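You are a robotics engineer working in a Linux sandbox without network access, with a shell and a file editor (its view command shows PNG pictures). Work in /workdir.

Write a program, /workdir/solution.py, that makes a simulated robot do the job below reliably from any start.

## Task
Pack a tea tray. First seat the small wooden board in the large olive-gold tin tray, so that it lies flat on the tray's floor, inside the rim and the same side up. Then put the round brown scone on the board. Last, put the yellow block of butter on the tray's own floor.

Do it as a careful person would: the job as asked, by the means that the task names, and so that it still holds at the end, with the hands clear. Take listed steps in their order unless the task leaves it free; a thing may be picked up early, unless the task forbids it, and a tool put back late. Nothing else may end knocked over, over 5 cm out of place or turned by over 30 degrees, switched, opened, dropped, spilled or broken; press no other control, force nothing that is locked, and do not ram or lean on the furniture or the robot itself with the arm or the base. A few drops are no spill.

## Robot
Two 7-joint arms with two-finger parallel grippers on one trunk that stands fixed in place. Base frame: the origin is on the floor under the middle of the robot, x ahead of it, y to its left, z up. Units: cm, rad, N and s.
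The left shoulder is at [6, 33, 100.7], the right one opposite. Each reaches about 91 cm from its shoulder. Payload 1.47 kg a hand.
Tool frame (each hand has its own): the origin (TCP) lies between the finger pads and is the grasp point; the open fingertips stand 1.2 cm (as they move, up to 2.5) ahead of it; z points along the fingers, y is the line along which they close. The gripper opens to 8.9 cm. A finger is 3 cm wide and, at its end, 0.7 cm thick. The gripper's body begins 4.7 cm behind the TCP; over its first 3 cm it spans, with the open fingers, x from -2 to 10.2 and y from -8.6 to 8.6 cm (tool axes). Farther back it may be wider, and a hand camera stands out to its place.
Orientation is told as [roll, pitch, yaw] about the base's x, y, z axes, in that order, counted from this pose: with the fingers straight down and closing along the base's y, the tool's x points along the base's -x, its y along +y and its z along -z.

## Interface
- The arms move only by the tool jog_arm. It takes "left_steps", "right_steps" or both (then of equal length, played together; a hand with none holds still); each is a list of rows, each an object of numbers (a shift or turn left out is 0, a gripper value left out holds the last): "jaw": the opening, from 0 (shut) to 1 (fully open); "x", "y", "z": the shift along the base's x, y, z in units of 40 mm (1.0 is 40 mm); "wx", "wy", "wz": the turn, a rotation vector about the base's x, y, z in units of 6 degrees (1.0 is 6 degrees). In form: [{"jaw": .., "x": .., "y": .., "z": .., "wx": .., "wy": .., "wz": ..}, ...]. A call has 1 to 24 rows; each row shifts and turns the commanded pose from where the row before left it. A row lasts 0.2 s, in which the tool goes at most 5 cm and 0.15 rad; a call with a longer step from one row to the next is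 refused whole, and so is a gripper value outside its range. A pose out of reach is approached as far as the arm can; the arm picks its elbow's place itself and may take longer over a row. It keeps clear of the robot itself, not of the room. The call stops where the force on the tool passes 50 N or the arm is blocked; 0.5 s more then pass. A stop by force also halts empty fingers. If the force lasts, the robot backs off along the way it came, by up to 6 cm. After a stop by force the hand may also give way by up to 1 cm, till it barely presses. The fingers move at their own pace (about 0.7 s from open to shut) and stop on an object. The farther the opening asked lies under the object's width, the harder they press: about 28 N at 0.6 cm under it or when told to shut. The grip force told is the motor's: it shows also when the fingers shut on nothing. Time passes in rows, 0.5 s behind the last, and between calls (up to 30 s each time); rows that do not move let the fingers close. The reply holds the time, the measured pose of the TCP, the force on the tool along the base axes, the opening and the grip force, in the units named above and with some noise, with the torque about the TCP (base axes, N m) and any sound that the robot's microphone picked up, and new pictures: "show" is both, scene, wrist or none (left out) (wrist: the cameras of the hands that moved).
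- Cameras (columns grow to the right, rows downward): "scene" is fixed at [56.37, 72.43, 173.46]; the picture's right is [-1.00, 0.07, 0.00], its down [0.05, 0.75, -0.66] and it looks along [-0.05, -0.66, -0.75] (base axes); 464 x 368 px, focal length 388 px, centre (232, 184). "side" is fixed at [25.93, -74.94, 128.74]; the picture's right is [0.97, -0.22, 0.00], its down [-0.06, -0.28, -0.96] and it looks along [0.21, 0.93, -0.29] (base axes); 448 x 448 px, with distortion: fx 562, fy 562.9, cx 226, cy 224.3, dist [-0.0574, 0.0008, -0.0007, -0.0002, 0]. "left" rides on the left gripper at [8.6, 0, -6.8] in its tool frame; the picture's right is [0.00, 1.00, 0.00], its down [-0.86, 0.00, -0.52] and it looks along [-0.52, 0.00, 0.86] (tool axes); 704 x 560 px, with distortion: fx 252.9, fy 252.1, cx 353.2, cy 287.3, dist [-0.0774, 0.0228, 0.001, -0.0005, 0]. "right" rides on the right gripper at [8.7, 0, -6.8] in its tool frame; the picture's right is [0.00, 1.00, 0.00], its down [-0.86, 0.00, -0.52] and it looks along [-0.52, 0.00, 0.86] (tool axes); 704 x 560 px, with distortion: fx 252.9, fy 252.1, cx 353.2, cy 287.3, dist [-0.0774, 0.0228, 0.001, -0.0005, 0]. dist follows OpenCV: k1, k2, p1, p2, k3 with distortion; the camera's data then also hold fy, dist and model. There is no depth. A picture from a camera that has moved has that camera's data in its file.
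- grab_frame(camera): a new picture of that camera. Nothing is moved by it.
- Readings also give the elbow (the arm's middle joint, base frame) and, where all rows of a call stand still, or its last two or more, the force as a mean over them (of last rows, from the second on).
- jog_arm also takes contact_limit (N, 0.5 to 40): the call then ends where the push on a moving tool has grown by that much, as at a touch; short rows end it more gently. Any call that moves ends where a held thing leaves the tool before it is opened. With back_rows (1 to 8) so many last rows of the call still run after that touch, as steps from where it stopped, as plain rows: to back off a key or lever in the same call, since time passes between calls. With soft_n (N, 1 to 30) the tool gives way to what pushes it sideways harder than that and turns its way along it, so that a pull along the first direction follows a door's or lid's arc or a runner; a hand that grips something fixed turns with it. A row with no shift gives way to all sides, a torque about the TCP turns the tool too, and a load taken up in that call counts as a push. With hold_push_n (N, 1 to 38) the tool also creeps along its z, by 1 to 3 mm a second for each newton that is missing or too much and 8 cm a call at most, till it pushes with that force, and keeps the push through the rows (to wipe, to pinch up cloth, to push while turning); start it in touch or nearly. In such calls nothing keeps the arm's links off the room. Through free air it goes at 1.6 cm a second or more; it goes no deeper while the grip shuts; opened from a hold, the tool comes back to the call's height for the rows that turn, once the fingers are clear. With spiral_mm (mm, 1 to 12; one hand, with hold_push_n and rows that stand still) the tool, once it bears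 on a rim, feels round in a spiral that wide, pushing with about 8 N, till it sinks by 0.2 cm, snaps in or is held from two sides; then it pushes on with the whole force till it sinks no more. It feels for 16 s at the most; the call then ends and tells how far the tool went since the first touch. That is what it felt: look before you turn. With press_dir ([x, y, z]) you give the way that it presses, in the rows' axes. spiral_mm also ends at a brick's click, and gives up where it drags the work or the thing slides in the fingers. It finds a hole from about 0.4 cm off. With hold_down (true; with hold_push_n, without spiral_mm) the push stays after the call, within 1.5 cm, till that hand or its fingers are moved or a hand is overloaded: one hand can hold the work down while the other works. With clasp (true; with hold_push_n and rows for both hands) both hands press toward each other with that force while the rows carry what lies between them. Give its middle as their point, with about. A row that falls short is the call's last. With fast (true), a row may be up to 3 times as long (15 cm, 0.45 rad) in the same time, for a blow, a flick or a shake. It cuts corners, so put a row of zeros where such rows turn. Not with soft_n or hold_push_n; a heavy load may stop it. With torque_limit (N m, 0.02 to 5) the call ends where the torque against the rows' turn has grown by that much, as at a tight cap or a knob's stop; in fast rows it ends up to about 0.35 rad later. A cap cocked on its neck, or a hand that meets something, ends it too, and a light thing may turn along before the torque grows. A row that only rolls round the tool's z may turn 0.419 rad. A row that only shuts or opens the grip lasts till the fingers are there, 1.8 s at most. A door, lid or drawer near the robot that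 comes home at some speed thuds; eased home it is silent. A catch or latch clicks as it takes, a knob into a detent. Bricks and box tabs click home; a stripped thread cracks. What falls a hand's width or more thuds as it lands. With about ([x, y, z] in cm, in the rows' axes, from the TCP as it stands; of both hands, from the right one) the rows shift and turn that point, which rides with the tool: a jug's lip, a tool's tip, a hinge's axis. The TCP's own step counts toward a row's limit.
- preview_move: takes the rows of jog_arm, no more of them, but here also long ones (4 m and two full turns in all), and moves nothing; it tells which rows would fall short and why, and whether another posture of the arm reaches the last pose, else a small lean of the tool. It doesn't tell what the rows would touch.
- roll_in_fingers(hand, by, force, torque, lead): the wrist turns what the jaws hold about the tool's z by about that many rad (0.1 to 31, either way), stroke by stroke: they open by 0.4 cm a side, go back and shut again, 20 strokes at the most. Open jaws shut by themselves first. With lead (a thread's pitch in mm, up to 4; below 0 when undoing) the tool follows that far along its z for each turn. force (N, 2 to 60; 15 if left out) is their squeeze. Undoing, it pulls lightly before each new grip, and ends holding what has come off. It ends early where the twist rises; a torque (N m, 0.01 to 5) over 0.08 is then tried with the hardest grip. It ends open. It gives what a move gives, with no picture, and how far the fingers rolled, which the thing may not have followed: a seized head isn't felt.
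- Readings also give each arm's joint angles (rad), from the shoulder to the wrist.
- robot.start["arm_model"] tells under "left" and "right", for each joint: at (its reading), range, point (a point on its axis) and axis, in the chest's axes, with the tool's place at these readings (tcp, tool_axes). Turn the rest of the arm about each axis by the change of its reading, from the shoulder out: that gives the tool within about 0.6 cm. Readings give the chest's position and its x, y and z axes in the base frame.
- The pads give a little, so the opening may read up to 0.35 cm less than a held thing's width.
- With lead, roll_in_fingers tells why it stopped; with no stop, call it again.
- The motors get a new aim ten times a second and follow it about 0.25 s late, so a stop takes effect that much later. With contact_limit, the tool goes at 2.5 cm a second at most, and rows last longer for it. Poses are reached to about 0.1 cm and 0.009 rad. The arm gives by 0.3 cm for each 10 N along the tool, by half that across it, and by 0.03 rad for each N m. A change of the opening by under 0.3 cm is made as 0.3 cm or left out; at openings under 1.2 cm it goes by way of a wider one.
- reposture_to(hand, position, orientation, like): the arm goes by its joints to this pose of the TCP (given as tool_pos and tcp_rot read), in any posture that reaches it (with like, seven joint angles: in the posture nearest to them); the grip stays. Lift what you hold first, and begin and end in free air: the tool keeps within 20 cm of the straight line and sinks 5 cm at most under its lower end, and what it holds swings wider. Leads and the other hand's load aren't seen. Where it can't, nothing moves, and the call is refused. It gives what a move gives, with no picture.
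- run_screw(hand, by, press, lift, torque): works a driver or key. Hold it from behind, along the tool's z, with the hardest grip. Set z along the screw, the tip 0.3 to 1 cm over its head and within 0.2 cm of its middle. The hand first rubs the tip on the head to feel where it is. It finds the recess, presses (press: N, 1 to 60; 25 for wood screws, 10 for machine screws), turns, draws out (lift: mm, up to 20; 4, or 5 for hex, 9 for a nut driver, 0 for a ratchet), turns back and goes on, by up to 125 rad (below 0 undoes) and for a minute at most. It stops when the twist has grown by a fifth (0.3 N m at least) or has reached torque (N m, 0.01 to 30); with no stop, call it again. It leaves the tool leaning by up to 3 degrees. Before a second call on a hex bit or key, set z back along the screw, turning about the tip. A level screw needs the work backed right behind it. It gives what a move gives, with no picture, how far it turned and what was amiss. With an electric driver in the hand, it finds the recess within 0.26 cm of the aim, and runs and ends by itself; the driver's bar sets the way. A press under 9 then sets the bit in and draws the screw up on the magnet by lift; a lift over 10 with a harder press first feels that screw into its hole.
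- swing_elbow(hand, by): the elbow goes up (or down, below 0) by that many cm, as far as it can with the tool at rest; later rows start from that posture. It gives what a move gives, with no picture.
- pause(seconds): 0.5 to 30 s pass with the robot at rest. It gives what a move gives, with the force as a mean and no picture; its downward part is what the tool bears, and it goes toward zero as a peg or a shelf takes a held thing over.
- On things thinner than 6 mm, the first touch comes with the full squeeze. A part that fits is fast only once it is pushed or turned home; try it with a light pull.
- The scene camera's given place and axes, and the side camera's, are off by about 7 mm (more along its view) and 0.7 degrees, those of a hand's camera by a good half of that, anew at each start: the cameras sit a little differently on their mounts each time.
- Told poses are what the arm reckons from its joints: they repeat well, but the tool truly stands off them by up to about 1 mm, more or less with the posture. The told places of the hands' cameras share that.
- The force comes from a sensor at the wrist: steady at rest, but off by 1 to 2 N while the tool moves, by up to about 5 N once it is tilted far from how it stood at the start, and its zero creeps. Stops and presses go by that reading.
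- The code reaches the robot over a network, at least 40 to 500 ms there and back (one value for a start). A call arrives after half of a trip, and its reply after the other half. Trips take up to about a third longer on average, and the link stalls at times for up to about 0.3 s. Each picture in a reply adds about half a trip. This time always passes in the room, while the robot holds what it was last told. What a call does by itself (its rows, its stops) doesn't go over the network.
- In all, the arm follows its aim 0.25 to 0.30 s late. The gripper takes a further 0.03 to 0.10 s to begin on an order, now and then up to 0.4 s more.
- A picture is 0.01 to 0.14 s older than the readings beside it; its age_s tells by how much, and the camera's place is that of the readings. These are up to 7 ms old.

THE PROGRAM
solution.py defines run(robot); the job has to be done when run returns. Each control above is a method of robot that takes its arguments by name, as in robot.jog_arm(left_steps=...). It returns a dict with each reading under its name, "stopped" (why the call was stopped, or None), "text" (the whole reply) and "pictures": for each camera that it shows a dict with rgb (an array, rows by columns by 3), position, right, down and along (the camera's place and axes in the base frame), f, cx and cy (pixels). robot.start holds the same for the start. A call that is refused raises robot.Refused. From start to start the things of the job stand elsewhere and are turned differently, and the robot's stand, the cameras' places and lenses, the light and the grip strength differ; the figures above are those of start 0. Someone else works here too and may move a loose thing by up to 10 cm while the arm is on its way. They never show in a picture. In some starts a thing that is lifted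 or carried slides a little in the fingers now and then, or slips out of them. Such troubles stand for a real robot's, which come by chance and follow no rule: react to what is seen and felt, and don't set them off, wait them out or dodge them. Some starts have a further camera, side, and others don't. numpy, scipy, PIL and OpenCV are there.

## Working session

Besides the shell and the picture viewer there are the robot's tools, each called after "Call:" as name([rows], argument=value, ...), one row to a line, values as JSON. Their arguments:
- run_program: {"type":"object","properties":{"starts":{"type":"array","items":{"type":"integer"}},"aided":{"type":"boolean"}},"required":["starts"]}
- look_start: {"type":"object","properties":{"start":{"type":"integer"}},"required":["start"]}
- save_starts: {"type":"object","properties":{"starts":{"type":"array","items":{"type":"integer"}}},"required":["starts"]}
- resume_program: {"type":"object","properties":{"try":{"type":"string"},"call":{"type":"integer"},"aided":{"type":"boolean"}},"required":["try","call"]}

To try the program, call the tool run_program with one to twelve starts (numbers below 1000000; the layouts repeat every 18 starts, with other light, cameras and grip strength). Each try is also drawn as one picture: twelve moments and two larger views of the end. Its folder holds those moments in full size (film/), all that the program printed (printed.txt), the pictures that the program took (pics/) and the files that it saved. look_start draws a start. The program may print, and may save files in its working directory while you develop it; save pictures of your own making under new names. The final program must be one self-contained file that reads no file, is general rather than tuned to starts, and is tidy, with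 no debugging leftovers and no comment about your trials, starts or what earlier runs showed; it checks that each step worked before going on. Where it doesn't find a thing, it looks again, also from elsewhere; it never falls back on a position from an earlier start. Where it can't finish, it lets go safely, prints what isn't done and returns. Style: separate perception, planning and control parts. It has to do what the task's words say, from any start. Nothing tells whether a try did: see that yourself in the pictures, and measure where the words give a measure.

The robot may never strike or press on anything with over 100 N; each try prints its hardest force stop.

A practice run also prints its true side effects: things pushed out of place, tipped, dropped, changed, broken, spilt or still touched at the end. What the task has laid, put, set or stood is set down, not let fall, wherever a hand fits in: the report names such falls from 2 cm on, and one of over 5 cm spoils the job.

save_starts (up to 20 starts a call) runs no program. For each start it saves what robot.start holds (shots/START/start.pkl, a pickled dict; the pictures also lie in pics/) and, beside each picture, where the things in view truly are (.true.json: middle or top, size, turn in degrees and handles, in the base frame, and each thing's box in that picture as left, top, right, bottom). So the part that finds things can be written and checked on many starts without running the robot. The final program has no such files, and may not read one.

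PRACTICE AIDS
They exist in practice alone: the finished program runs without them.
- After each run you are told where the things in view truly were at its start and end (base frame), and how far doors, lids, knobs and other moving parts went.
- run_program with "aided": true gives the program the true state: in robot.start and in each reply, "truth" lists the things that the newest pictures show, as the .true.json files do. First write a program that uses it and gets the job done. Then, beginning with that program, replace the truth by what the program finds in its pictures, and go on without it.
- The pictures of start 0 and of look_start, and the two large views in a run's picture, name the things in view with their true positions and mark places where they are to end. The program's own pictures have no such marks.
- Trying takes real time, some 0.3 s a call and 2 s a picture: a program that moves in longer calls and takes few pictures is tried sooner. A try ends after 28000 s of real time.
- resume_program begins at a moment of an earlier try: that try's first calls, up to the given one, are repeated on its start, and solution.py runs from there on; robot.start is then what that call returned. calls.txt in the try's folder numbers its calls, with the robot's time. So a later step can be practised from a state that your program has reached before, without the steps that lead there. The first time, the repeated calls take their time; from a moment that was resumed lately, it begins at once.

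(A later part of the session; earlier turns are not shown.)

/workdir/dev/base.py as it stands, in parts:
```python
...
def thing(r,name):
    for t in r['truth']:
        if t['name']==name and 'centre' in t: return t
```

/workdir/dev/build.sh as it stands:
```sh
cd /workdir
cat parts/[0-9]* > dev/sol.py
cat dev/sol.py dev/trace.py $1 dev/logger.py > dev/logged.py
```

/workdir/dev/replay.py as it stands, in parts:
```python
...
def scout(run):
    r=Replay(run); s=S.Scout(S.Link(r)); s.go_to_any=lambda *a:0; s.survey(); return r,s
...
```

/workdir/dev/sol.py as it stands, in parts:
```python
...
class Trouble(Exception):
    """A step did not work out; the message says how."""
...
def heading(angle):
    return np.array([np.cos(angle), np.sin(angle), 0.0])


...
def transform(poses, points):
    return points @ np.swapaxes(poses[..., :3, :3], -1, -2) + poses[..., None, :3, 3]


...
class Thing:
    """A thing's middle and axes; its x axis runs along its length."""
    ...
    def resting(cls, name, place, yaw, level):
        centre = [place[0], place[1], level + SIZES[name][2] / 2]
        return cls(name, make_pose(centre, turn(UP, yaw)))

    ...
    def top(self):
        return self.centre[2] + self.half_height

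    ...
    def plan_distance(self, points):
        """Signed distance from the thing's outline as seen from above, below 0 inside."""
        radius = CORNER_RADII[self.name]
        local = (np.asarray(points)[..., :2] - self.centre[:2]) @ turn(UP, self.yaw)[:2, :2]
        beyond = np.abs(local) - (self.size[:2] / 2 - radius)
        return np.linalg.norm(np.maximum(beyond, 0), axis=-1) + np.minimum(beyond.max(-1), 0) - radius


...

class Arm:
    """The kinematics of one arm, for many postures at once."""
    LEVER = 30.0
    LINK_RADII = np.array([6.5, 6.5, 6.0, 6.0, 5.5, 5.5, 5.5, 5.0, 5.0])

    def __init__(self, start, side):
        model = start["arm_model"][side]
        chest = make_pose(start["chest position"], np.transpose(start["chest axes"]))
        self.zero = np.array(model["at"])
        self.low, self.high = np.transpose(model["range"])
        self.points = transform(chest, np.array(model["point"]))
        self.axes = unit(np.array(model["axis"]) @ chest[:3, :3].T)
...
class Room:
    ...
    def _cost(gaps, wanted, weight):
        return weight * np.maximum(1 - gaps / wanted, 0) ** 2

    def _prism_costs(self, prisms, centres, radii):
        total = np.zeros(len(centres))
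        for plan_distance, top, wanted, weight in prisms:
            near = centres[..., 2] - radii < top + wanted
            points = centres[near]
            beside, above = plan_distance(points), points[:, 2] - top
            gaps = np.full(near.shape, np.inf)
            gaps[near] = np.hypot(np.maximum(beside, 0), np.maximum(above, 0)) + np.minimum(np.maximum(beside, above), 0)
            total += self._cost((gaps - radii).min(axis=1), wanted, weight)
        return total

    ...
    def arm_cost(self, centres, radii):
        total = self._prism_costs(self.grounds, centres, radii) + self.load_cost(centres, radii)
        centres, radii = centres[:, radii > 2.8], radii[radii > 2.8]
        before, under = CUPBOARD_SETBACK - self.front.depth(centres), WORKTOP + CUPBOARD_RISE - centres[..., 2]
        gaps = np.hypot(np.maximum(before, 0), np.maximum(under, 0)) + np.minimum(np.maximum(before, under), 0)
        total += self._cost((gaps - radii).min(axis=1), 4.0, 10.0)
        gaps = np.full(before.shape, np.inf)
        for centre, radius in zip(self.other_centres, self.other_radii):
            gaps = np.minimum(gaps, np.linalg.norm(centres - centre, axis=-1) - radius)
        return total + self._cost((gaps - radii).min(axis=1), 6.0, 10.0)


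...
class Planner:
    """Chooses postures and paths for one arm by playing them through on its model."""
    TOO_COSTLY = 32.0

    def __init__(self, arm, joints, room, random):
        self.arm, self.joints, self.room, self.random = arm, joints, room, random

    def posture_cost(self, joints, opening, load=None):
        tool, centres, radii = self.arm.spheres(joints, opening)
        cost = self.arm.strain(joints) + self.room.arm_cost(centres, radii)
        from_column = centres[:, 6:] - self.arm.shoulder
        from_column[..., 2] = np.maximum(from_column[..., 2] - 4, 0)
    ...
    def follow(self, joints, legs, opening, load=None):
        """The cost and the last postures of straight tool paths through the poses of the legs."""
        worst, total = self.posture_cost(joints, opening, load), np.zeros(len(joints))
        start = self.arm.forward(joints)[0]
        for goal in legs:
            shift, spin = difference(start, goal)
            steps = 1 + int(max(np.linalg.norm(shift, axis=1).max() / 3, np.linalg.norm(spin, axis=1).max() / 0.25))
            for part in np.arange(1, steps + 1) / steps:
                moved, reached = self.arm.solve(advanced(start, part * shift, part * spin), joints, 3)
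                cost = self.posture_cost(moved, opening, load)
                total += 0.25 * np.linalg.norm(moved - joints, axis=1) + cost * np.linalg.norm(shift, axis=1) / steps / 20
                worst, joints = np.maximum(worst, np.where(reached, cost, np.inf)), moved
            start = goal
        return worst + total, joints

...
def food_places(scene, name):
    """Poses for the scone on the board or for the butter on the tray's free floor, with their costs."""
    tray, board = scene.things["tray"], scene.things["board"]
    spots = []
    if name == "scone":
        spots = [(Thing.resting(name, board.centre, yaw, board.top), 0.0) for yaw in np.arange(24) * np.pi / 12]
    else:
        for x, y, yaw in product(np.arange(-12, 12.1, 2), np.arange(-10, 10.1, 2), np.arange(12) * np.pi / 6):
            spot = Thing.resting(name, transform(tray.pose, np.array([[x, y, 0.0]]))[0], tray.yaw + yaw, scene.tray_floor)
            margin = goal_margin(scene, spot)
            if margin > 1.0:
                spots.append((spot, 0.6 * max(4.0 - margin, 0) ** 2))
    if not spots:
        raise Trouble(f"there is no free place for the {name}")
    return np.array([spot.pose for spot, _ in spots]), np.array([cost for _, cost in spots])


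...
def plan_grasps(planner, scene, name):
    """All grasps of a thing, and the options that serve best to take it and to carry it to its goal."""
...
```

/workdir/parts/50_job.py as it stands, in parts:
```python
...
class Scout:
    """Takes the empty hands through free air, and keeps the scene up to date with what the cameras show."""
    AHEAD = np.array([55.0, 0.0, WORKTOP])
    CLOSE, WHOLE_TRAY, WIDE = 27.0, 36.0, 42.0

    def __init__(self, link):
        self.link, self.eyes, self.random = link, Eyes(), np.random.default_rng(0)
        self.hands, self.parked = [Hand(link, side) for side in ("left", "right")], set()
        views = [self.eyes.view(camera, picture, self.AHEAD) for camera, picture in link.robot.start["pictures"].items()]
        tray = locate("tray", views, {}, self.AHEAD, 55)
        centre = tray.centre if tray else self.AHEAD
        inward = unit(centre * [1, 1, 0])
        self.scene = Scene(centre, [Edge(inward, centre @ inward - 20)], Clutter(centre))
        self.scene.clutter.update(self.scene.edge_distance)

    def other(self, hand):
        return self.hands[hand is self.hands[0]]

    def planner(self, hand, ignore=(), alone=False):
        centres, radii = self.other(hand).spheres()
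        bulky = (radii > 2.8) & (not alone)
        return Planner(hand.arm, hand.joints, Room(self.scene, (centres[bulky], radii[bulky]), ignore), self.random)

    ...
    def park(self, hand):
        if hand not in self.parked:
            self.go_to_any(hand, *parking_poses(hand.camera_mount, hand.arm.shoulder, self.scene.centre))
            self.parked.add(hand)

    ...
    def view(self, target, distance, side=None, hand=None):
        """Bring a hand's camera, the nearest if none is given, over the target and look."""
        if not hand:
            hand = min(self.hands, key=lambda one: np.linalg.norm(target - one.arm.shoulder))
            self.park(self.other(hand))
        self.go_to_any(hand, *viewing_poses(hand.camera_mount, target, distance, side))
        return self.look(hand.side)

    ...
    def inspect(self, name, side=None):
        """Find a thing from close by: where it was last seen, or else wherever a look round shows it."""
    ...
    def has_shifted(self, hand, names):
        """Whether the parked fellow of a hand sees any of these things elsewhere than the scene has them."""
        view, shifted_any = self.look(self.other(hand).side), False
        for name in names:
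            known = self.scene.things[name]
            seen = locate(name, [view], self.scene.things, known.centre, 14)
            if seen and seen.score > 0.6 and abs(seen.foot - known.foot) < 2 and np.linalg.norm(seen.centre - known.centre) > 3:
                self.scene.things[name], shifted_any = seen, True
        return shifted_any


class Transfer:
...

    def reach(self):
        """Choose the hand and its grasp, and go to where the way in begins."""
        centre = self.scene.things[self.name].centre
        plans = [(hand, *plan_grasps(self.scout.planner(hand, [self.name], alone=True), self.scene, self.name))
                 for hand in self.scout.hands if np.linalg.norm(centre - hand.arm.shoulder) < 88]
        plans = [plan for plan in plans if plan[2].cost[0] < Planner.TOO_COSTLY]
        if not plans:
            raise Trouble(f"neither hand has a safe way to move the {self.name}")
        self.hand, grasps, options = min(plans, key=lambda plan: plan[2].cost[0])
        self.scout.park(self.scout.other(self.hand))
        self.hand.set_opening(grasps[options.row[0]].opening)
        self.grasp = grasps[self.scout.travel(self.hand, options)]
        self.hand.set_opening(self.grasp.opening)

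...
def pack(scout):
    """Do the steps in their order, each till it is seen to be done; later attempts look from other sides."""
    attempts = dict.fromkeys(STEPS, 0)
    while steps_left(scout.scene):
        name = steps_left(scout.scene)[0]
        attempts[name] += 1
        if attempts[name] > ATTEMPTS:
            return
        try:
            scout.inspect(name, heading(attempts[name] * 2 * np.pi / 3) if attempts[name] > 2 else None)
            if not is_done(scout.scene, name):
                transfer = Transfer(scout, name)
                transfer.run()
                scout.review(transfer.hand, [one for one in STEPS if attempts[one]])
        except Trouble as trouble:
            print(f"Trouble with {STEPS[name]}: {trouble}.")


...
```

```bash
cd /workdir; cp -r parts dev/parts_v3; python3 - <<'E'
import re
def sub(path, old, new):
    s=open(path).read()
    assert s.count(old)==1,(path,old,s.count(old))
    open(path,'w').write(s.replace(old,new))
J='parts/50_job.py'
sub(J,'''    def reach(self):
        """Choose the hand and its grasp, and go to where the way in begins."""
        centre = self.scene.things[self.name].centre
        plans = [(hand, *plan_grasps(self.scout.planner(hand, [self.name], alone=True), self.scene, self.name))
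                 for hand in self.scout.hands if np.linalg.norm(centre - hand.arm.shoulder) < 88]
        plans = [plan for plan in plans if plan[2].cost[0] < Planner.TOO_COSTLY]
        if not plans:
            raise Trouble(f"neither hand has a safe way to move the {self.name}")
        self.hand, grasps, options = min(plans, key=lambda plan: plan[2].cost[0])
        self.scout.park(self.scout.other(self.hand))
''','''    def plan(self):
        """The hand that serves best, with its grasps and its options."""
        centre = self.scene.things[self.name].centre
        plans = [(hand, *plan_grasps(self.scout.planner(hand, [self.name], alone=True), self.scene, self.name))
                 for hand in self.scout.hands if np.linalg.norm(centre - hand.arm.shoulder) < Arm.REACH]
        if not plans:
            raise Trouble(f"the {self.name} is out of reach")
        return min(plans, key=lambda plan: plan[2].cost[0])

    def reach(self):
        """Choose the hand and its grasp, and go to where the way in begins.

        Where the place seems cramped, views from other sides may first show more room round the thing.
        """
        self.hand, grasps, options = self.plan()
        for side in Scout.SIDES:
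            if options.cost[0] > Planner.CRAMPED:
                self.scout.inspect(self.name, side)
                self.hand, grasps, options = self.plan()
        if not options.cost[0] < Planner.TOO_COSTLY:
            raise Trouble(f"neither hand has a safe way to move the {self.name}")
        self.scout.park(self.scout.other(self.hand))
''')
sub(J,'''    CLOSE, WHOLE_TRAY, WIDE = 27.0, 36.0, 42.0
''','''    CLOSE, WHOLE_TRAY, WIDE = 27.0, 36.0, 42.0
    SIDES = [heading(angle) for angle in np.radians([90, 210, 330])]
''')
sub(J,'''scout.inspect(name, heading(attempts[name] * 2 * np.pi / 3) if attempts[name] > 2 else None)''',
'''scout.inspect(name, Scout.SIDES[attempts[name] % 3] if attempts[name] > 2 else None)''')
sub(J,'''        views = [self.eyes.view(camera, picture, self.AHEAD) for camera, picture in link.robot.start["pictures"].items()]
''','''        pictures = link.robot.start["pictures"]
        views = [self.eyes.view(camera, picture, self.AHEAD) for camera, picture in pictures.items()]
''')
sub(J,'''            if seen and seen.score > 0.6 and abs(seen.foot - known.foot) < 2 and np.linalg.norm(seen.centre - known.centre) > 3:
''','''            sure = seen and seen.score > 0.6 and abs(seen.foot - known.foot) < 2
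            if sure and np.linalg.norm(seen.centre - known.centre) > 3:
''')
P='parts/30_planning.py'
sub(P,'''    LEVER = 30.0
''','''    LEVER, REACH = 30.0, 88.0
''')
sub(P,'''    TOO_COSTLY = 32.0
''','''    CRAMPED, TOO_COSTLY = 12.0, 32.0
''')
sub(P,'''class Arm:
''','''def prism_distance(beside, above):
    """Signed distance from an upright prism, given the signed distances from its side and from its top."""
    return np.hypot(np.maximum(beside, 0), np.maximum(above, 0)) + np.minimum(np.maximum(beside, above), 0)


class Arm:
''')
sub(P,'''            beside, above = plan_distance(points), points[:, 2] - top
            gaps = np.full(near.shape, np.inf)
            gaps[near] = np.hypot(np.maximum(beside, 0), np.maximum(above, 0)) + np.minimum(np.maximum(beside, above), 0)
''','''            gaps = np.full(near.shape, np.inf)
            gaps[near] = prism_distance(plan_distance(points), points[:, 2] - top)
''')
sub(P,'''        gaps = np.hypot(np.maximum(before, 0), np.maximum(under, 0)) + np.minimum(np.maximum(before, under), 0)
        total += self._cost((gaps - radii).min(axis=1), 4.0, 10.0)
''','''        total += self._cost((prism_distance(before, under) - radii).min(axis=1), 4.0, 10.0)
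''')
M='parts/35_moves.py'
sub(M,'''            spot = Thing.resting(name, transform(tray.pose, np.array([[x, y, 0.0]]))[0], tray.yaw + yaw, scene.tray_floor)
''','''            spot = Thing.resting(name, tray.pose @ [x, y, 0.0, 1.0], tray.yaw + yaw, scene.tray_floor)
''')
E
sh dev/build.sh; awk 'length>120{print FILENAME": "FNR": "length}' dev/sol.py; python3 -c "
import ast;ast.parse(open('dev/sol.py').read())"; cat dev/trace.py dev/logger.py dev/events.py; grep -h "^plan_grasps" runs/024_*/log.txt | awk '{print $2,$3,$4,$5}' | sort | head -80 | tr '\n' ';'
```

```text
dev/sol.py: 768: 122

def _wrap(obj, name, show):
    f = obj[name] if isinstance(obj, dict) else getattr(obj, name)
    def g(*a, **k):
        try: r = f(*a, **k)
        except Trouble as t:
            print('RAISE', name, t); raise
        m = show(r, *a, **k)
        if m: print(name, *m)
        return r
    if isinstance(obj, dict): obj[name] = g
    else: setattr(obj, name, g)
def _t(t): return t and f"{t.name} {t.centre.round(1)} yaw {np.degrees(t.yaw):.0f} score {t.score:.2f}"
_wrap(globals(), 'locate', lambda r, name, *a: (name, _t(r)))
_wrap(globals(), 'recheck', lambda r, v, t: (_t(r), 'same' if r is t else r and (r.centre - t.centre).round(2)))
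_wrap(globals(), 'find_edges', lambda r, *a: [(round(float(np.degrees(np.arctan2(e.inward[1], e.inward[0])))), round(float(e.offset), 1)) for e in r])
_wrap(globals(), 'plan_grasps', lambda r, p, s, n: (n, 'left' if p.arm.shoulder[1] > 0 else 'right', r[1].cost.round(1)))
_wrap(globals(), 'plan_carry', lambda r, *a: [p[:3, 3].round(1) for p in r])
_wrap(Scout, 'travel', lambda r, s, h, o: (h.side, o.cost.round(1), list(o.row).index(r)))
_wrap(Transfer, 'reach', lambda r, s: (s.name, s.hand.side, round(s.grasp.cost, 1), s.grasp.width, s.grasp.closed[:3, 2].round(2), s.grasp.closed[:3, 0].round(2)))
_wrap(Transfer, 'run', lambda r, s: (s.name, 'ok'))
_wrap(Scout, 'review', lambda r, s, h, names: [(n, round(float(goal_margin(s.scene, s.scene.things[n])), 1), round(float(s.scene.things[n].score), 2)) for n in names])

import json as _json, time as _time
class _Logged:
    def __init__(s, robot):
        s._r = robot; s.start = robot.start; s.Refused = robot.Refused; s.n = 0; s.f = open('calls.jsonl', 'w'); s.last = {}; s.k = 'left'
        s._save('start', {}, robot.start)
    def _save(s, name, kw, r):
        d = {k: v for k, v in r.items() if k not in ('pictures', 'text', 'arm_model')}
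        d.update(n=s.n, call=name, pics=list(r.get('pictures', {})), kw={k: v for k, v in kw.items() if 'steps' not in k})
        if name == 'start': d['arm_model'] = r.get('arm_model')
        s.f.write(_json.dumps(d, default=lambda o: np.asarray(o).tolist()) + '\n'); s.f.flush()
        for t in r.get('truth', []):
            if 'centre' in t and t['centre'][2] < 125 and t['name'] in ('narrow pine board', 'tin tray', 'scone', 'block of butter', 'ramekin'):
                v = (*t['centre'], t['yaw'], t['tilt']); o = s.last.get(t['name'])
                if o and (np.abs(np.subtract(v, o)) > [.25, .25, .25, 2, 2]).any(): print('      TRUE', t['name'], v)
                if not o or (np.abs(np.subtract(v, o)) > [.25, .25, .25, 2, 2]).any(): s.last[t['name']] = v
    def __getattr__(s, name):
        def f(**kw):
            s.n += 1
            try: r = getattr(s._r, name)(**kw)
            except s.Refused as e:
                print('  ', s.n, name, 'REFUSED', e); s.n -= 1; raise
            k = s.k = kw.get('hand') or ('left' if 'left_steps' in kw else 'right' if 'right_steps' in kw else s.k)
            if k + '_tool_pos' in r:
                extra = [l for l in r['text'].split('\n') if not l.startswith(('left', 'right', 'time', 'chest', 'stopped'))]
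                print('  ', s.n, name[:3], k[0], 't', r['time'], r[k + '_tool_pos'], 'F', r[k + '_wrist_force'], 'w', r[k + '_width'], 'g', r[k + '_finger_force'], (r['stopped'] or '').replace('; the commanded pose now lies on the row\'s line, as far along as the tool got','').replace('the force on the tool changed by as much as was asked','touch'), *extra)
            else: print('  ', s.n, name, kw.get('camera', ''))
            s._save(name, kw, r)
            return r
        return f
_run = run
def run(robot):
    import sys, traceback
    np.set_printoptions(precision=2, suppress=True, linewidth=200)
    out = sys.stdout; sys.stdout = open('log.txt', 'w', buffering=1)
    try: _run(_Logged(robot))
    except Exception:
        traceback.print_exc(file=sys.stdout); raise
    finally:
        print('cpu', _time.process_time()); sys.stdout = out
import sys,re
for d in sys.argv[1:]:
    L=open(d+'/log.txt').read().split('\n'); out=[]
    for i,l in enumerate(L):
        if re.search('RAISE|Traceback|Error|left the tool|Not done|stays where|made out',l):
            l=re.sub(r'stopped in row \d+ \(\w+ hand\): ','',l.strip())
            out.append('   '+l[:130])
    rv=[l for l in L if l.startswith('review')]
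    worst=max([float(re.findall(r'\[ *([\d.]+|inf)',l)[0]) for l in L if l.startswith('travel')] or [0])
    print(d[5:], rv[-1][7:].replace("'",'') if rv else '-', 'worst plan',worst, ''.join(l.split()[2][0] for l in L if l.startswith('reach')))
    for o in out: print(o)
board left [3.5 3.6;board left [3.5 4.6;board left [4.1 4.2;board left [4.4 4.5;board left [4.5 4.5;board left [4.5 4.5;board left [4.5 4.6;board left [4.6 4.6;board left [4.7 4.8;board left [4.8 4.9;board left [4.9 5.6;board left [5. 5.1;board right [17.4 17.4;board right [19.3 19.4;board right [19.7 22.8;board right [19.8 19.8;board right [21.3 21.3;board right [21.4 21.5;board right [21.8 21.8;board right [23.3 23.3;board right [24.3 24.3;board right [67.7 67.8;board right [74.2 74.2;butter left [ 9.2;butter left [ 9.4;butter left [11.4 11.4;butter left [2. 2.3;butter left [2.1 2.3;butter left [2.2 2.3;butter left [2.3 2.3;butter left [2.4 2.4;butter left [2.4 2.5;butter left [2.5 2.5;butter left [2.7 2.7;butter left [2.8 2.9;butter left [20.5 20.7;butter left [21.1 21.9;butter left [24.5 24.5;butter left [7.6 7.7;butter right [10.6 10.8;butter right [3.9 4.;butter right [inf inf;butter right [inf inf;scone left [ 4.6;scone left [2.4 2.5;scone left [2.6 2.7;scone left [3. 3.1;scone left [3.2 3.8;scone left [3.4 3.5;scone left [3.7 3.7;scone left [3.8 4.4;scone left [4.7 5.1;scone left [5. 6.3;scone left [5.7 5.9;scone right [2.1 2.1;scone right [2.1 2.2;scone right [2.1 2.4;scone right [2.3 2.4;scone right [2.4 2.4;scone right [2.4 2.4;scone right [2.4 2.5;scone right [2.6 2.7;scone right [2.7 2.7;scone right [2.8 3.;scone right [2.8 3.9;scone right [3.4 3.6;
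```

```bash
cd /workdir; sed -n 768p dev/sol.py; python3 - <<'E'
p='parts/30_planning.py'
s=open(p).read()
old='''                total += 0.25 * np.linalg.norm(moved - joints, axis=1) + cost * np.linalg.norm(shift, axis=1) / steps / 20
'''
new='''                total += 0.25 * np.linalg.norm(moved - joints, axis=1) + cost * lengths / steps / 20
'''
assert old in s
s=s.replace(old,new)
old='''            steps = 1 + int(max(np.linalg.norm(shift, axis=1).max() / 3, np.linalg.norm(spin, axis=1).max() / 0.25))
'''
new='''            lengths = np.linalg.norm(shift, axis=1)
            steps = 1 + int(max(lengths.max() / 3, np.linalg.norm(spin, axis=1).max() / 0.25))
'''
assert old in s
s=s.replace(old,new)
open(p,'w').write(s)
import glob
for f in sorted(glob.glob('parts/[0-9]*')):
    t=open(f).read().strip('\n')+'\n'
    if not f.endswith('00_head.py'): t='\n\n'+t
    open(f,'w').write(t)
E
sh dev/build.sh; awk 'length>120{print FILENAME": "FNR": "length}' dev/sol.py; cp dev/logged.py solution.py; python3 -c "import solution"
```

```text
                total += 0.25 * np.linalg.norm(moved - joints, axis=1) + cost * np.linalg.norm(shift, axis=1) / steps / 20
```

Call:
run_program(starts=[137,138,139,140,141,142,143,144,145,146,147,148])

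```text
start 137: the program ran to its end; ended at 200 s after 96 calls; force stops 0; side effects: none; picture: runs/026_start137/film.png
truly, at the start (base frame, cm): narrow pine board middle [63.0, 29.0, 95.9], turned -90.0 degrees; tin tray top [59.8, 3.5, 91.4], turned -4.0 degrees; scone middle [52.9, -37.2, 94.0], turned -6.0 degrees; block of butter middle [72.8, 29.3, 92.3], turned -94.0 degrees; tin tray middle [59.8, 3.5, 91.9], turned -4.0 degrees; bag of wraps middle [66.3, -32.9, 101.1]
truly, at the end (base frame, cm): narrow pine board middle [57.4, -3.5, 91.8], turned -87.0 degrees; tin tray top [59.8, 3.5, 91.4], turned -4.0 degrees; scone middle [57.7, -3.1, 94.6], turned 23.0 degrees; block of butter middle [66.6, 11.0, 92.7], turned -95.0 degrees; bag of wraps middle [66.3, -32.9, 101.1]; red egg box middle [66.5, -37.0, 95.4], turned -86.0 degrees; bag of herbs middle [67.0, -45.6, 100.6]; ramekin middle [63.0, 29.0, 93.3], turned -90.0 degrees; green glass board middle [64.0, -46.5, 91.3], turned -90.0 degrees; red apple middle [66.9, -59.0, 95.8], turned 54.0 degrees; tin tray middle [59.8, 3.5, 91.9], turned -4.0 degrees
truly, parts that move: pan unit drawer slides from 0 (shut) to 370 (open) mm: 0 at the start, 0 to 0 on the way, 0 at the end; corner unit drawer slides from 0 (shut) to 370 (open) mm: 0 at the start, 0 to 0 on the way, 0 at the end

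start 138: the program ran to its end; ended at 189 s after 111 calls; force stops 0; side effects: none; picture: runs/026_start138/film.png
truly, at the start (base frame, cm): narrow pine board middle [17.0, 65.1, 95.9], turned -45.0 degrees; tin tray top [37.5, 41.7, 91.4], turned 45.0 degrees; scone middle [55.1, 12.9, 94.0], turned 37.0 degrees; block of butter middle [20.7, 79.7, 92.3], turned 25.0 degrees; ramekin middle [17.0, 65.1, 93.3], turned -45.0 degrees; bag of wraps middle [63.0, 23.6, 101.1]; ramekin middle [34.6, 85.6, 134.1], turned -45.0 degrees; red egg box middle [66.1, 20.9, 95.4], turned -41.0 degrees; bag of herbs middle [72.6, 15.1, 100.6]; biscuit tub lid middle [34.6, 89.8, 99.9], turned -45.0 degrees; green glass board middle [71.1, 12.4, 91.3], turned -45.0 degrees; shortcake biscuit middle [32.5, 91.9, 94.4], turned -47.0 degrees; biscuit tub middle [34.6, 89.8, 95.2], turned -45.0 degrees; shortcake biscuit middle [32.5, 91.9, 93.2], turned -46.0 degrees; shortcake biscuit middle [36.8, 87.7, 94.4], turned -43.0 degrees; shortcake biscuit middle [32.5, 91.9, 92.0], turned -45.0 degrees
truly, at the end (base frame, cm): narrow pine board middle [42.2, 38.5, 91.8], turned -40.0 degrees; tin tray top [37.5, 41.7, 91.4], turned 45.0 degrees; scone middle [41.6, 39.0, 94.6], turned 35.0 degrees; block of butter middle [31.8, 47.5, 92.7], turned -44.0 degrees; ramekin middle [17.0, 65.1, 93.3], turned -45.0 degrees; ramekin middle [34.6, 85.6, 134.1], turned -45.0 degrees; biscuit tub lid middle [34.6, 89.8, 99.9], turned -45.0 degrees; tin tray middle [37.5, 41.7, 91.9], turned 45.0 degrees; shortcake biscuit middle [36.8, 87.7, 94.4], turned -43.0 degrees; biscuit tub middle [34.6, 89.8, 95.2], turned -45.0 degrees; shortcake biscuit middle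 [32.5, 91.9, 94.4], turned -47.0 degrees
truly, parts that move: pan unit drawer slides from 0 (shut) to 370 (open) mm: 0 at the start, 0 to 0 on the way, 0 at the end; corner unit drawer slides from 0 (shut) to 370 (open) mm: 0 at the start, 0 to 0 on the way, 0 at the end

start 139: the program ran to its end; ended at 181 s after 100 calls; force stops 0; side effects: none; picture: runs/026_start139/film.png
truly, at the start (base frame, cm): narrow pine board middle [58.0, 29.0, 95.9], turned -90.0 degrees; tin tray top [56.0, -2.0, 91.4], turned 0.0 degrees; scone middle [48.3, -33.2, 94.0], turned -104.0 degrees; block of butter middle [69.8, 34.8, 92.3], turned -124.0 degrees; tin tray middle [56.0, -2.0, 91.9], turned 0.0 degrees; bag of wraps middle [61.2, -32.9, 101.1]; ramekin middle [58.0, 29.0, 93.3], turned -90.0 degrees; red egg box middle [61.5, -37.0, 95.4], turned -86.0 degrees
truly, at the end (base frame, cm): narrow pine board middle [55.6, -8.7, 91.8], turned -84.0 degrees; tin tray top [56.0, -2.0, 91.4], turned 0.0 degrees; scone middle [56.0, -8.4, 94.6], turned -74.0 degrees; block of butter middle [60.5, 5.6, 92.7], turned -151.0 degrees; bag of herbs middle [62.0, -45.6, 100.6]; bag of wraps middle [61.2, -32.9, 101.1]; red egg box middle [61.5, -37.0, 95.4], turned -86.0 degrees; green glass board middle [59.0, -46.5, 91.3], turned -90.0 degrees; ramekin middle [58.0, 29.0, 93.3], turned -90.0 degrees; red apple middle [61.9, -59.1, 95.8], turned 54.0 degrees; bunch of bananas middle [64.7, -66.0, 102.6], turned -74.0 degrees; red apple middle [59.4, -65.6, 95.7], turned 125.0 degrees; clear fruit bowl middle [64.0, -63.5, 97.9], turned -90.0 degrees; orange middle [68.3, -61.2, 95.9]; dinner plate middle [64.0, -63.5, 92.8], turned -90.0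 degrees
truly, parts that move: corner unit drawer slides from 0 (shut) to 370 (open) mm: 0 at the start, 0 to 0 on the way, 0 at the end; pan unit drawer slides from 0 (shut) to 370 (open) mm: 0 at the start, 0 to 0 on the way, 0 at the end

start 140: the program ran to its end; ended at 195 s after 100 calls; force stops 0; side effects: none; picture: runs/026_start140/film.png
truly, at the start (base frame, cm): narrow pine board middle [63.0, 34.0, 95.9], turned -90.0 degrees; tin tray top [61.0, 3.0, 91.4], turned 0.0 degrees; scone middle [53.4, -29.4, 94.0], turned 55.0 degrees; block of butter middle [87.7, 27.9, 92.3], turned -175.0 degrees; tin tray middle [61.0, 3.0, 91.9], turned 0.0 degrees; bag of wraps middle [66.2, -27.9, 101.1]; red egg box middle [66.5, -32.0, 95.4], turned -86.0 degrees
truly, at the end (base frame, cm): narrow pine board middle [60.7, -4.2, 91.8], turned -82.0 degrees; tin tray top [61.0, 3.0, 91.4], turned 0.0 degrees; scone middle [60.1, -4.2, 94.6], turned 83.0 degrees; block of butter middle [66.1, 9.0, 92.7], turned 180.0 degrees; bag of herbs middle [67.0, -40.6, 100.6]; bag of wraps middle [66.2, -27.9, 101.1]; ramekin middle [63.0, 34.0, 93.3], turned -90.0 degrees; green glass board middle [64.0, -41.5, 91.3], turned -90.0 degrees; red egg box middle [66.5, -32.0, 95.4], turned -86.0 degrees; red apple middle [66.9, -54.1, 95.8], turned 54.0 degrees; red apple middle [64.4, -60.6, 95.7], turned 125.0 degrees; bunch of bananas middle [69.7, -61.0, 102.6], turned -74.0 degrees; clear fruit bowl middle [69.0, -58.5, 97.9], turned -90.0 degrees; dinner plate middle [69.0, -58.5, 92.8], turned -90.0 degrees; orange middle [73.3, -56.3, 95.9]; red apple middle [70.9, -63.1, 95.7], turned -88.0 degrees
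truly, parts that move: pan unit drawer slides from 0 (shut) to 370 (open) mm: 0 at the start, 0 to 0 on the way, 0 at the end

start 141: the program ran to its end; ended at 234 s after 109 calls; force stops 0; side effects: none; picture: runs/026_start141/film.png
truly, at the start (base frame, cm): narrow pine board middle [68.0, 34.0, 95.9], turned -90.0 degrees; tin tray top [66.0, 3.0, 91.4], turned 0.0 degrees; scone middle [57.7, -37.6, 94.0], turned 92.0 degrees; block of butter middle [81.6, 46.1, 92.3], turned -50.0 degrees; tin tray middle [66.0, 3.0, 91.9], turned 0.0 degrees; bag of wraps middle [71.3, -27.9, 101.1]
truly, at the end (base frame, cm): narrow pine board middle [65.4, -4.5, 91.8], turned -85.0 degrees; tin tray top [66.0, 3.0, 91.4], turned 0.0 degrees; scone middle [65.7, -4.4, 94.6], turned 107.0 degrees; block of butter middle [66.1, 10.9, 92.7], turned -59.0 degrees; bag of wraps middle [71.3, -27.9, 101.1]; bag of herbs middle [72.0, -40.6, 100.6]; red egg box middle [71.5, -32.0, 95.4], turned -86.0 degrees; ramekin middle [68.0, 34.0, 93.3], turned -90.0 degrees; green glass board middle [69.0, -41.5, 91.3], turned -90.0 degrees; red apple middle [71.9, -54.0, 95.8], turned 54.0 degrees; red apple middle [69.4, -60.6, 95.7], turned 125.0 degrees; clear fruit bowl middle [74.0, -58.5, 97.9], turned -90.0 degrees; bunch of bananas middle [74.7, -61.0, 102.6], turned -74.0 degrees
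truly, parts that move: pan unit drawer slides from 0 (shut) to 370 (open) mm: 0 at the start, 0 to 0 on the way, 0 at the end; corner unit drawer slides from 0 (shut) to 370 (open) mm: 0 at the start, 0 to 0 on the way, 0 at the end

start 142: the program ran to its end; ended at 210 s after 107 calls; force stops 0; side effects: none; picture: runs/026_start142/film.png
truly, at the start (base frame, cm): narrow pine board middle [58.0, 19.0, 95.9], turned -90.0 degrees; tin tray top [56.0, -12.0, 91.4], turned 0.0 degrees; scone middle [48.0, -38.7, 94.0], turned -175.0 degrees; block of butter middle [74.2, 23.3, 92.3], turned -74.0 degrees; tin tray middle [56.0, -12.0, 91.9], turned 0.0 degrees; ramekin middle [58.0, 19.0, 93.3], turned -90.0 degrees; bag of wraps middle [61.3, -42.9, 101.1]; soya carton middle [79.0, -14.5, 101.4], turned -82.0 degrees; pan unit drawer middle [59.5, -21.2, 77.2], slid to 0.0 (shut 0.0, open 37.0)
truly, at the end (base frame, cm): narrow pine board middle [55.6, -19.2, 91.8], turned -81.0 degrees; tin tray top [56.0, -12.0, 91.4], turned 0.0 degrees; scone middle [55.5, -18.7, 94.6], turned -161.0 degrees; block of butter middle [62.9, -3.7, 92.7], turned -90.0 degrees; ramekin middle [58.0, 19.0, 93.3], turned -90.0 degrees; bag of herbs middle [62.0, -55.6, 100.6]; bag of wraps middle [61.3, -42.9, 101.1]; red egg box middle [61.5, -47.0, 95.4], turned -86.0 degrees; green glass board middle [59.0, -56.5, 91.3], turned -90.0 degrees; red apple middle [61.9, -69.0, 95.8], turned 54.0 degrees; red apple middle [59.4, -75.6, 95.7], turned 125.0 degrees; bunch of bananas middle [64.7, -76.0, 102.6], turned -74.0 degrees; clear fruit bowl middle [64.0, -73.5, 97.9], turned -90.0 degrees; dinner plate middle [64.0, -73.5, 92.8],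 turned -90.0 degrees; ramekin middle [85.0, 21.0, 134.1], turned -90.0 degrees
truly, parts that move: pan unit drawer slides from 0 (shut) to 370 (open) mm: 0 at the start, 0 to 0 on the way, 0 at the end; corner unit drawer slides from 0 (shut) to 370 (open) mm: 0 at the start, 0 to 0 on the way, 0 at the end

start 143: the program ran to its end; ended at 230 s after 134 calls; force stops 0; side effects: none; picture: runs/026_start143/film.png
truly, at the start (base frame, cm): narrow pine board middle [58.0, 39.0, 95.9], turned -90.0 degrees; tin tray top [52.4, 13.3, 91.4], turned -3.0 degrees; scone middle [47.9, -31.0, 94.0], turned 8.0 degrees; block of butter middle [68.8, 46.4, 92.3], turned 133.0 degrees; tin tray middle [52.4, 13.3, 91.9], turned -3.0 degrees; bag of wraps middle [61.3, -22.9, 101.1]; ramekin middle [58.0, 39.0, 93.3], turned -90.0 degrees; red egg box middle [61.5, -27.0, 95.4], turned -86.0 degrees; soya carton middle [79.0, 5.5, 101.4], turned -82.0 degrees; bag of herbs middle [62.0, -35.6, 100.6]; soya carton middle [80.0, -2.5, 101.4], turned -85.0 degrees
truly, at the end (base frame, cm): narrow pine board middle [52.0, 6.5, 91.8], turned -88.0 degrees; tin tray top [52.4, 13.3, 91.4], turned -3.0 degrees; scone middle [52.5, 6.8, 94.6], turned 35.0 degrees; block of butter middle [56.9, 20.7, 92.7], turned 116.0 degrees; bag of wraps middle [61.3, -22.9, 101.1]; bag of herbs middle [62.0, -35.6, 100.6]; red egg box middle [61.5, -27.0, 95.4], turned -86.0 degrees; green glass board middle [59.0, -36.5, 91.3], turned -90.0 degrees; bunch of bananas middle [64.7, -56.0, 102.6], turned -74.0 degrees; red apple middle [59.4, -55.6, 95.7], turned 125.0 degrees; clear fruit bowl middle [64.0, -53.5, 97.9], turned -90.0 degrees; ramekin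 middle [58.0, 39.0, 93.3], turned -90.0 degrees; orange middle [68.3, -51.2, 95.9]; dinner plate middle [64.0, -53.5, 92.8], turned -90.0 degrees
truly, parts that move: corner unit drawer slides from 0 (shut) to 370 (open) mm: 0 at the start, 0 to 0 on the way, 0 at the end; pan unit drawer slides from 0 (shut) to 370 (open) mm: 0 at the start, 0 to 0 on the way, 0 at the end

start 144: the program ran to its end; ended at 199 s after 107 calls; force stops 0; side effects: none; picture: runs/026_start144/film.png
truly, at the start (base frame, cm): narrow pine board middle [58.0, 39.0, 95.9], turned -90.0 degrees; tin tray top [53.4, 12.3, 91.4], turned -177.0 degrees; scone middle [47.8, -17.9, 94.0], turned 96.0 degrees; block of butter middle [76.9, 28.6, 92.3], turned 103.0 degrees; ramekin middle [58.0, 39.0, 93.3], turned -90.0 degrees; bag of wraps middle [61.2, -22.9, 101.1]; tin tray middle [53.4, 12.3, 91.9], turned -177.0 degrees; red egg box middle [61.5, -27.0, 95.4], turned -86.0 degrees; bag of herbs middle [62.0, -35.6, 100.6]; soya carton middle [79.0, 5.5, 101.4], turned -82.0 degrees; soya carton middle [80.0, -2.5, 101.4], turned -85.0 degrees
truly, at the end (base frame, cm): narrow pine board middle [57.7, 9.8, 91.8], turned -81.0 degrees; tin tray top [53.4, 12.3, 91.4], turned -177.0 degrees; scone middle [58.3, 10.5, 94.6], turned 127.0 degrees; block of butter middle [57.0, 22.7, 92.7], turned 3.0 degrees; bag of wraps middle [61.2, -22.9, 101.1]; bag of herbs middle [62.0, -35.6, 100.6]; red egg box middle [61.5, -27.0, 95.4], turned -86.0 degrees; green glass board middle [59.0, -36.5, 91.3], turned -90.0 degrees; red apple middle [61.9, -49.1, 95.8], turned 55.0 degrees; bunch of bananas middle [64.7, -56.0, 102.6], turned -74.0 degrees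; red apple middle [59.4, -55.6, 95.7], turned 125.0 degrees; clear fruit bowl middle [64.0, -53.5, 97.9], turned -90.0 degrees; ramekin middle [58.0, 39.0, 93.3], turned -90.0 degrees; orange middle [68.3, -51.2, 95.9]; dinner plate middle [64.0, -53.5, 92.8], turned -90.0 degrees; red apple middle [65.9, -58.1, 95.7], turned -88.0 degrees
truly, parts that move: pan unit drawer slides from 0 (shut) to 370 (open) mm: 0 at the start, 0 to 0 on the way, 0 at the end; corner unit drawer slides from 0 (shut) to 370 (open) mm: 0 at the start, 0 to 0 on the way, 0 at the end

start 145: the program ran to its end; ended at 257 s after 149 calls; force stops 0; side effects: none; picture: runs/026_start145/film.png
truly, at the start (base frame, cm): narrow pine board middle [58.0, 29.0, 95.9], turned -90.0 degrees; tin tray top [56.0, -2.0, 91.4], turned 0.0 degrees; scone middle [48.0, -26.5, 94.0], turned 170.0 degrees; block of butter middle [72.9, 24.8, 92.3], turned 17.0 degrees; tin tray middle [56.0, -2.0, 91.9], turned 0.0 degrees; bag of wraps middle [61.2, -32.9, 101.1]; soya carton middle [79.0, -4.5, 101.4], turned -82.0 degrees; red egg box middle [61.5, -37.0, 95.4], turned -86.0 degrees; soya carton middle [80.0, -12.5, 101.4], turned -85.0 degrees
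truly, at the end (base frame, cm): narrow pine board middle [55.5, -9.7, 91.8], turned -85.0 degrees; tin tray top [56.0, -2.0, 91.4], turned 0.0 degrees; scone middle [55.4, -10.2, 94.6], turned -164.0 degrees; block of butter middle [60.6, 6.1, 92.7], turned 0.0 degrees; bag of herbs middle [62.0, -45.6, 100.6]; bag of wraps middle [61.2, -32.9, 101.1]; red egg box middle [61.5, -37.0, 95.4], turned -86.0 degrees; green glass board middle [59.0, -46.5, 91.3], turned -90.0 degrees; ramekin middle [58.0, 29.0, 93.3], turned -90.0 degrees; red apple middle [61.9, -59.1, 95.8], turned 54.0 degrees; bunch of bananas middle [64.7, -66.0, 102.6], turned -74.0 degrees; red apple middle [59.4, -65.6, 95.7], turned 125.0 degrees; clear fruit bowl middle [64.0, -63.5, 97.9], turned -90.0 degrees; orange middle [68.3, -61.2, 95.9]; dinner plate middle [64.0, -63.5, 92.8], turned -90.0 degrees
truly, parts that move: pan unit drawer slides from 0 (shut) to 370 (open) mm: 0 at the start, 0 to 0 on the way, 0 at the end; corner unit drawer slides from 0 (shut) to 370 (open) mm: 0 at the start, 0 to 0 on the way, 0 at the end

start 146: the program ran to its end; ended at 195 s after 101 calls; force stops 0; side effects: none; picture: runs/026_start146/film.png
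truly, at the start (base frame, cm): narrow pine board middle [58.0, 24.0, 95.9], turned -90.0 degrees; tin tray top [56.0, -7.0, 91.4], turned 0.0 degrees; scone middle [47.9, -35.5, 94.0], turned -90.0 degrees; block of butter middle [69.3, 20.5, 92.3], turned -42.0 degrees; tin tray middle [56.0, -7.0, 91.9], turned 0.0 degrees; ramekin middle [58.0, 24.0, 93.3], turned -90.0 degrees; bag of wraps middle [61.3, -37.9, 101.1]
truly, at the end (base frame, cm): narrow pine board middle [55.5, -14.3, 91.8], turned -82.0 degrees; tin tray top [56.0, -7.0, 91.4], turned 0.0 degrees; scone middle [55.6, -14.1, 94.6], turned -45.0 degrees; block of butter middle [60.2, 1.4, 92.7], turned -60.0 degrees; bag of wraps middle [61.3, -37.9, 101.1]; ramekin middle [58.0, 24.0, 93.3], turned -90.0 degrees; bag of herbs middle [62.0, -50.6, 100.6]; red egg box middle [61.5, -42.0, 95.4], turned -86.0 degrees; green glass board middle [59.0, -51.5, 91.3], turned -90.0 degrees; red apple middle [59.4, -70.6, 95.7], turned 125.0 degrees; bunch of bananas middle [64.7, -71.0, 102.6], turned -74.0 degrees; clear fruit bowl middle [64.0, -68.5, 97.9], turned -90.0 degrees; ramekin middle [85.0, 26.0, 134.1], turned -90.0 degrees; dinner plate middle [64.0, -68.5, 92.8], turned -90.0 degrees; biscuit tub lid middle [88.0, 29.0, 99.9], turned -90.0 degrees; shortcake biscuit middle [88.0, 32.0, 94.4], turned -92.0 degrees
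truly, parts that move: pan unit drawer slides from 0 (shut) to 370 (open) mm: 0 at the start, 0 to 0 on the way, 0 at the end; corner unit drawer slides from 0 (shut) to 370 (open) mm: 0 at the start, 0 to 0 on the way, 0 at the end

start 147: the program ran to its end; ended at 196 s after 102 calls; force stops 0; side effects: none; picture: runs/026_start147/film.png
truly, at the start (base frame, cm): narrow pine board middle [58.0, 24.0, 95.9], turned -90.0 degrees; tin tray top [56.0, -4.5, 91.4], turned 3.0 degrees; scone middle [47.8, -30.1, 94.0], turned -96.0 degrees; block of butter middle [73.0, 23.5, 92.3], turned -153.0 degrees; tin tray middle [56.0, -4.5, 91.9], turned 3.0 degrees; bag of wraps middle [61.3, -37.9, 101.1]; red egg box middle [61.5, -42.0, 95.4], turned -86.0 degrees
truly, at the end (base frame, cm): narrow pine board middle [56.3, -11.8, 91.8], turned -80.0 degrees; tin tray top [56.0, -4.5, 91.4], turned 3.0 degrees; scone middle [57.1, -12.5, 94.6], turned -64.0 degrees; block of butter middle [59.7, 3.6, 92.7], turned -178.0 degrees; bag of wraps middle [61.3, -37.9, 101.1]; bag of herbs middle [62.0, -50.6, 100.6]; ramekin middle [58.0, 24.0, 93.3], turned -90.0 degrees; red egg box middle [61.5, -42.0, 95.4], turned -86.0 degrees; green glass board middle [59.0, -51.5, 91.3], turned -90.0 degrees; red apple middle [61.9, -64.0, 95.8], turned 54.0 degrees; bunch of bananas middle [64.7, -71.0, 102.6], turned -74.0 degrees; red apple middle [59.4, -70.6, 95.7], turned 125.0 degrees; clear fruit bowl middle [64.0, -68.5, 97.9], turned -90.0 degrees; orange middle [68.3, -66.2, 95.9]; dinner plate middle [64.0, -68.5, 92.8], turned -90.0 degrees; ramekin middle [85.0, 26.0, 134.1], turned -90.0 degrees
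truly, parts that move: pan unit drawer slides from 0 (shut) to 370 (open) mm: 0 at the start, 0 to 0 on the way, 0 at the end; corner unit drawer slides from 0 (shut) to 370 (open) mm: 0 at the start, 0 to 0 on the way, 0 at the end

start 148: the program ran to its end; ended at 339 s after 164 calls; force stops 0; side effects: none; picture: runs/026_start148/film.png
truly, at the start (base frame, cm): narrow pine board middle [63.0, 34.0, 95.9], turned -90.0 degrees; tin tray top [61.0, 3.0, 91.4], turned 0.0 degrees; scone middle [52.9, -35.1, 94.0], turned 94.0 degrees; block of butter middle [81.7, 36.3, 92.3], turned 111.0 degrees; tin tray middle [61.0, 3.0, 91.9], turned 0.0 degrees; bag of wraps middle [66.2, -27.9, 101.1]; red egg box middle [66.5, -32.0, 95.4], turned -86.0 degrees; soya carton middle [84.0, 0.5, 101.4], turned -82.0 degrees; soya carton middle [85.0, -7.5, 101.4], turned -85.0 degrees; bag of herbs middle [67.0, -40.6, 100.6]
truly, at the end (base frame, cm): narrow pine board middle [60.2, -4.8, 91.8], turned -82.0 degrees; tin tray top [61.0, 3.0, 91.4], turned 0.0 degrees; scone middle [61.2, -4.2, 94.6], turned 110.0 degrees; block of butter middle [66.8, 10.3, 92.7], turned 89.0 degrees; bag of herbs middle [67.0, -40.6, 100.6]; bag of wraps middle [66.2, -27.9, 101.1]; ramekin middle [63.0, 34.0, 93.3], turned -90.0 degrees; green glass board middle [64.0, -41.5, 91.3], turned -90.0 degrees; red egg box middle [66.5, -32.0, 95.4], turned -86.0 degrees; red apple middle [66.9, -54.1, 95.8], turned 55.0 degrees; red apple middle [64.4, -60.6, 95.8], turned 125.0 degrees; bunch of bananas middle [69.7, -61.0, 102.6], turned -74.0 degrees; clear fruit bowl middle [69.0, -58.5, 97.9], turned -90.0 degrees; dinner plate middle [69.0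, -58.5, 92.8], turned -90.0 degrees; orange middle [73.3, -56.2, 95.9]
truly, parts that move: pan unit drawer slides from 0 (shut) to 370 (open) mm: 0 at the start, 0 to 0 on the way, 0 at the end; corner unit drawer slides from 0 (shut) to 370 (open) mm: 0 at the start, 0 to 0 on the way, 0 at the end
```

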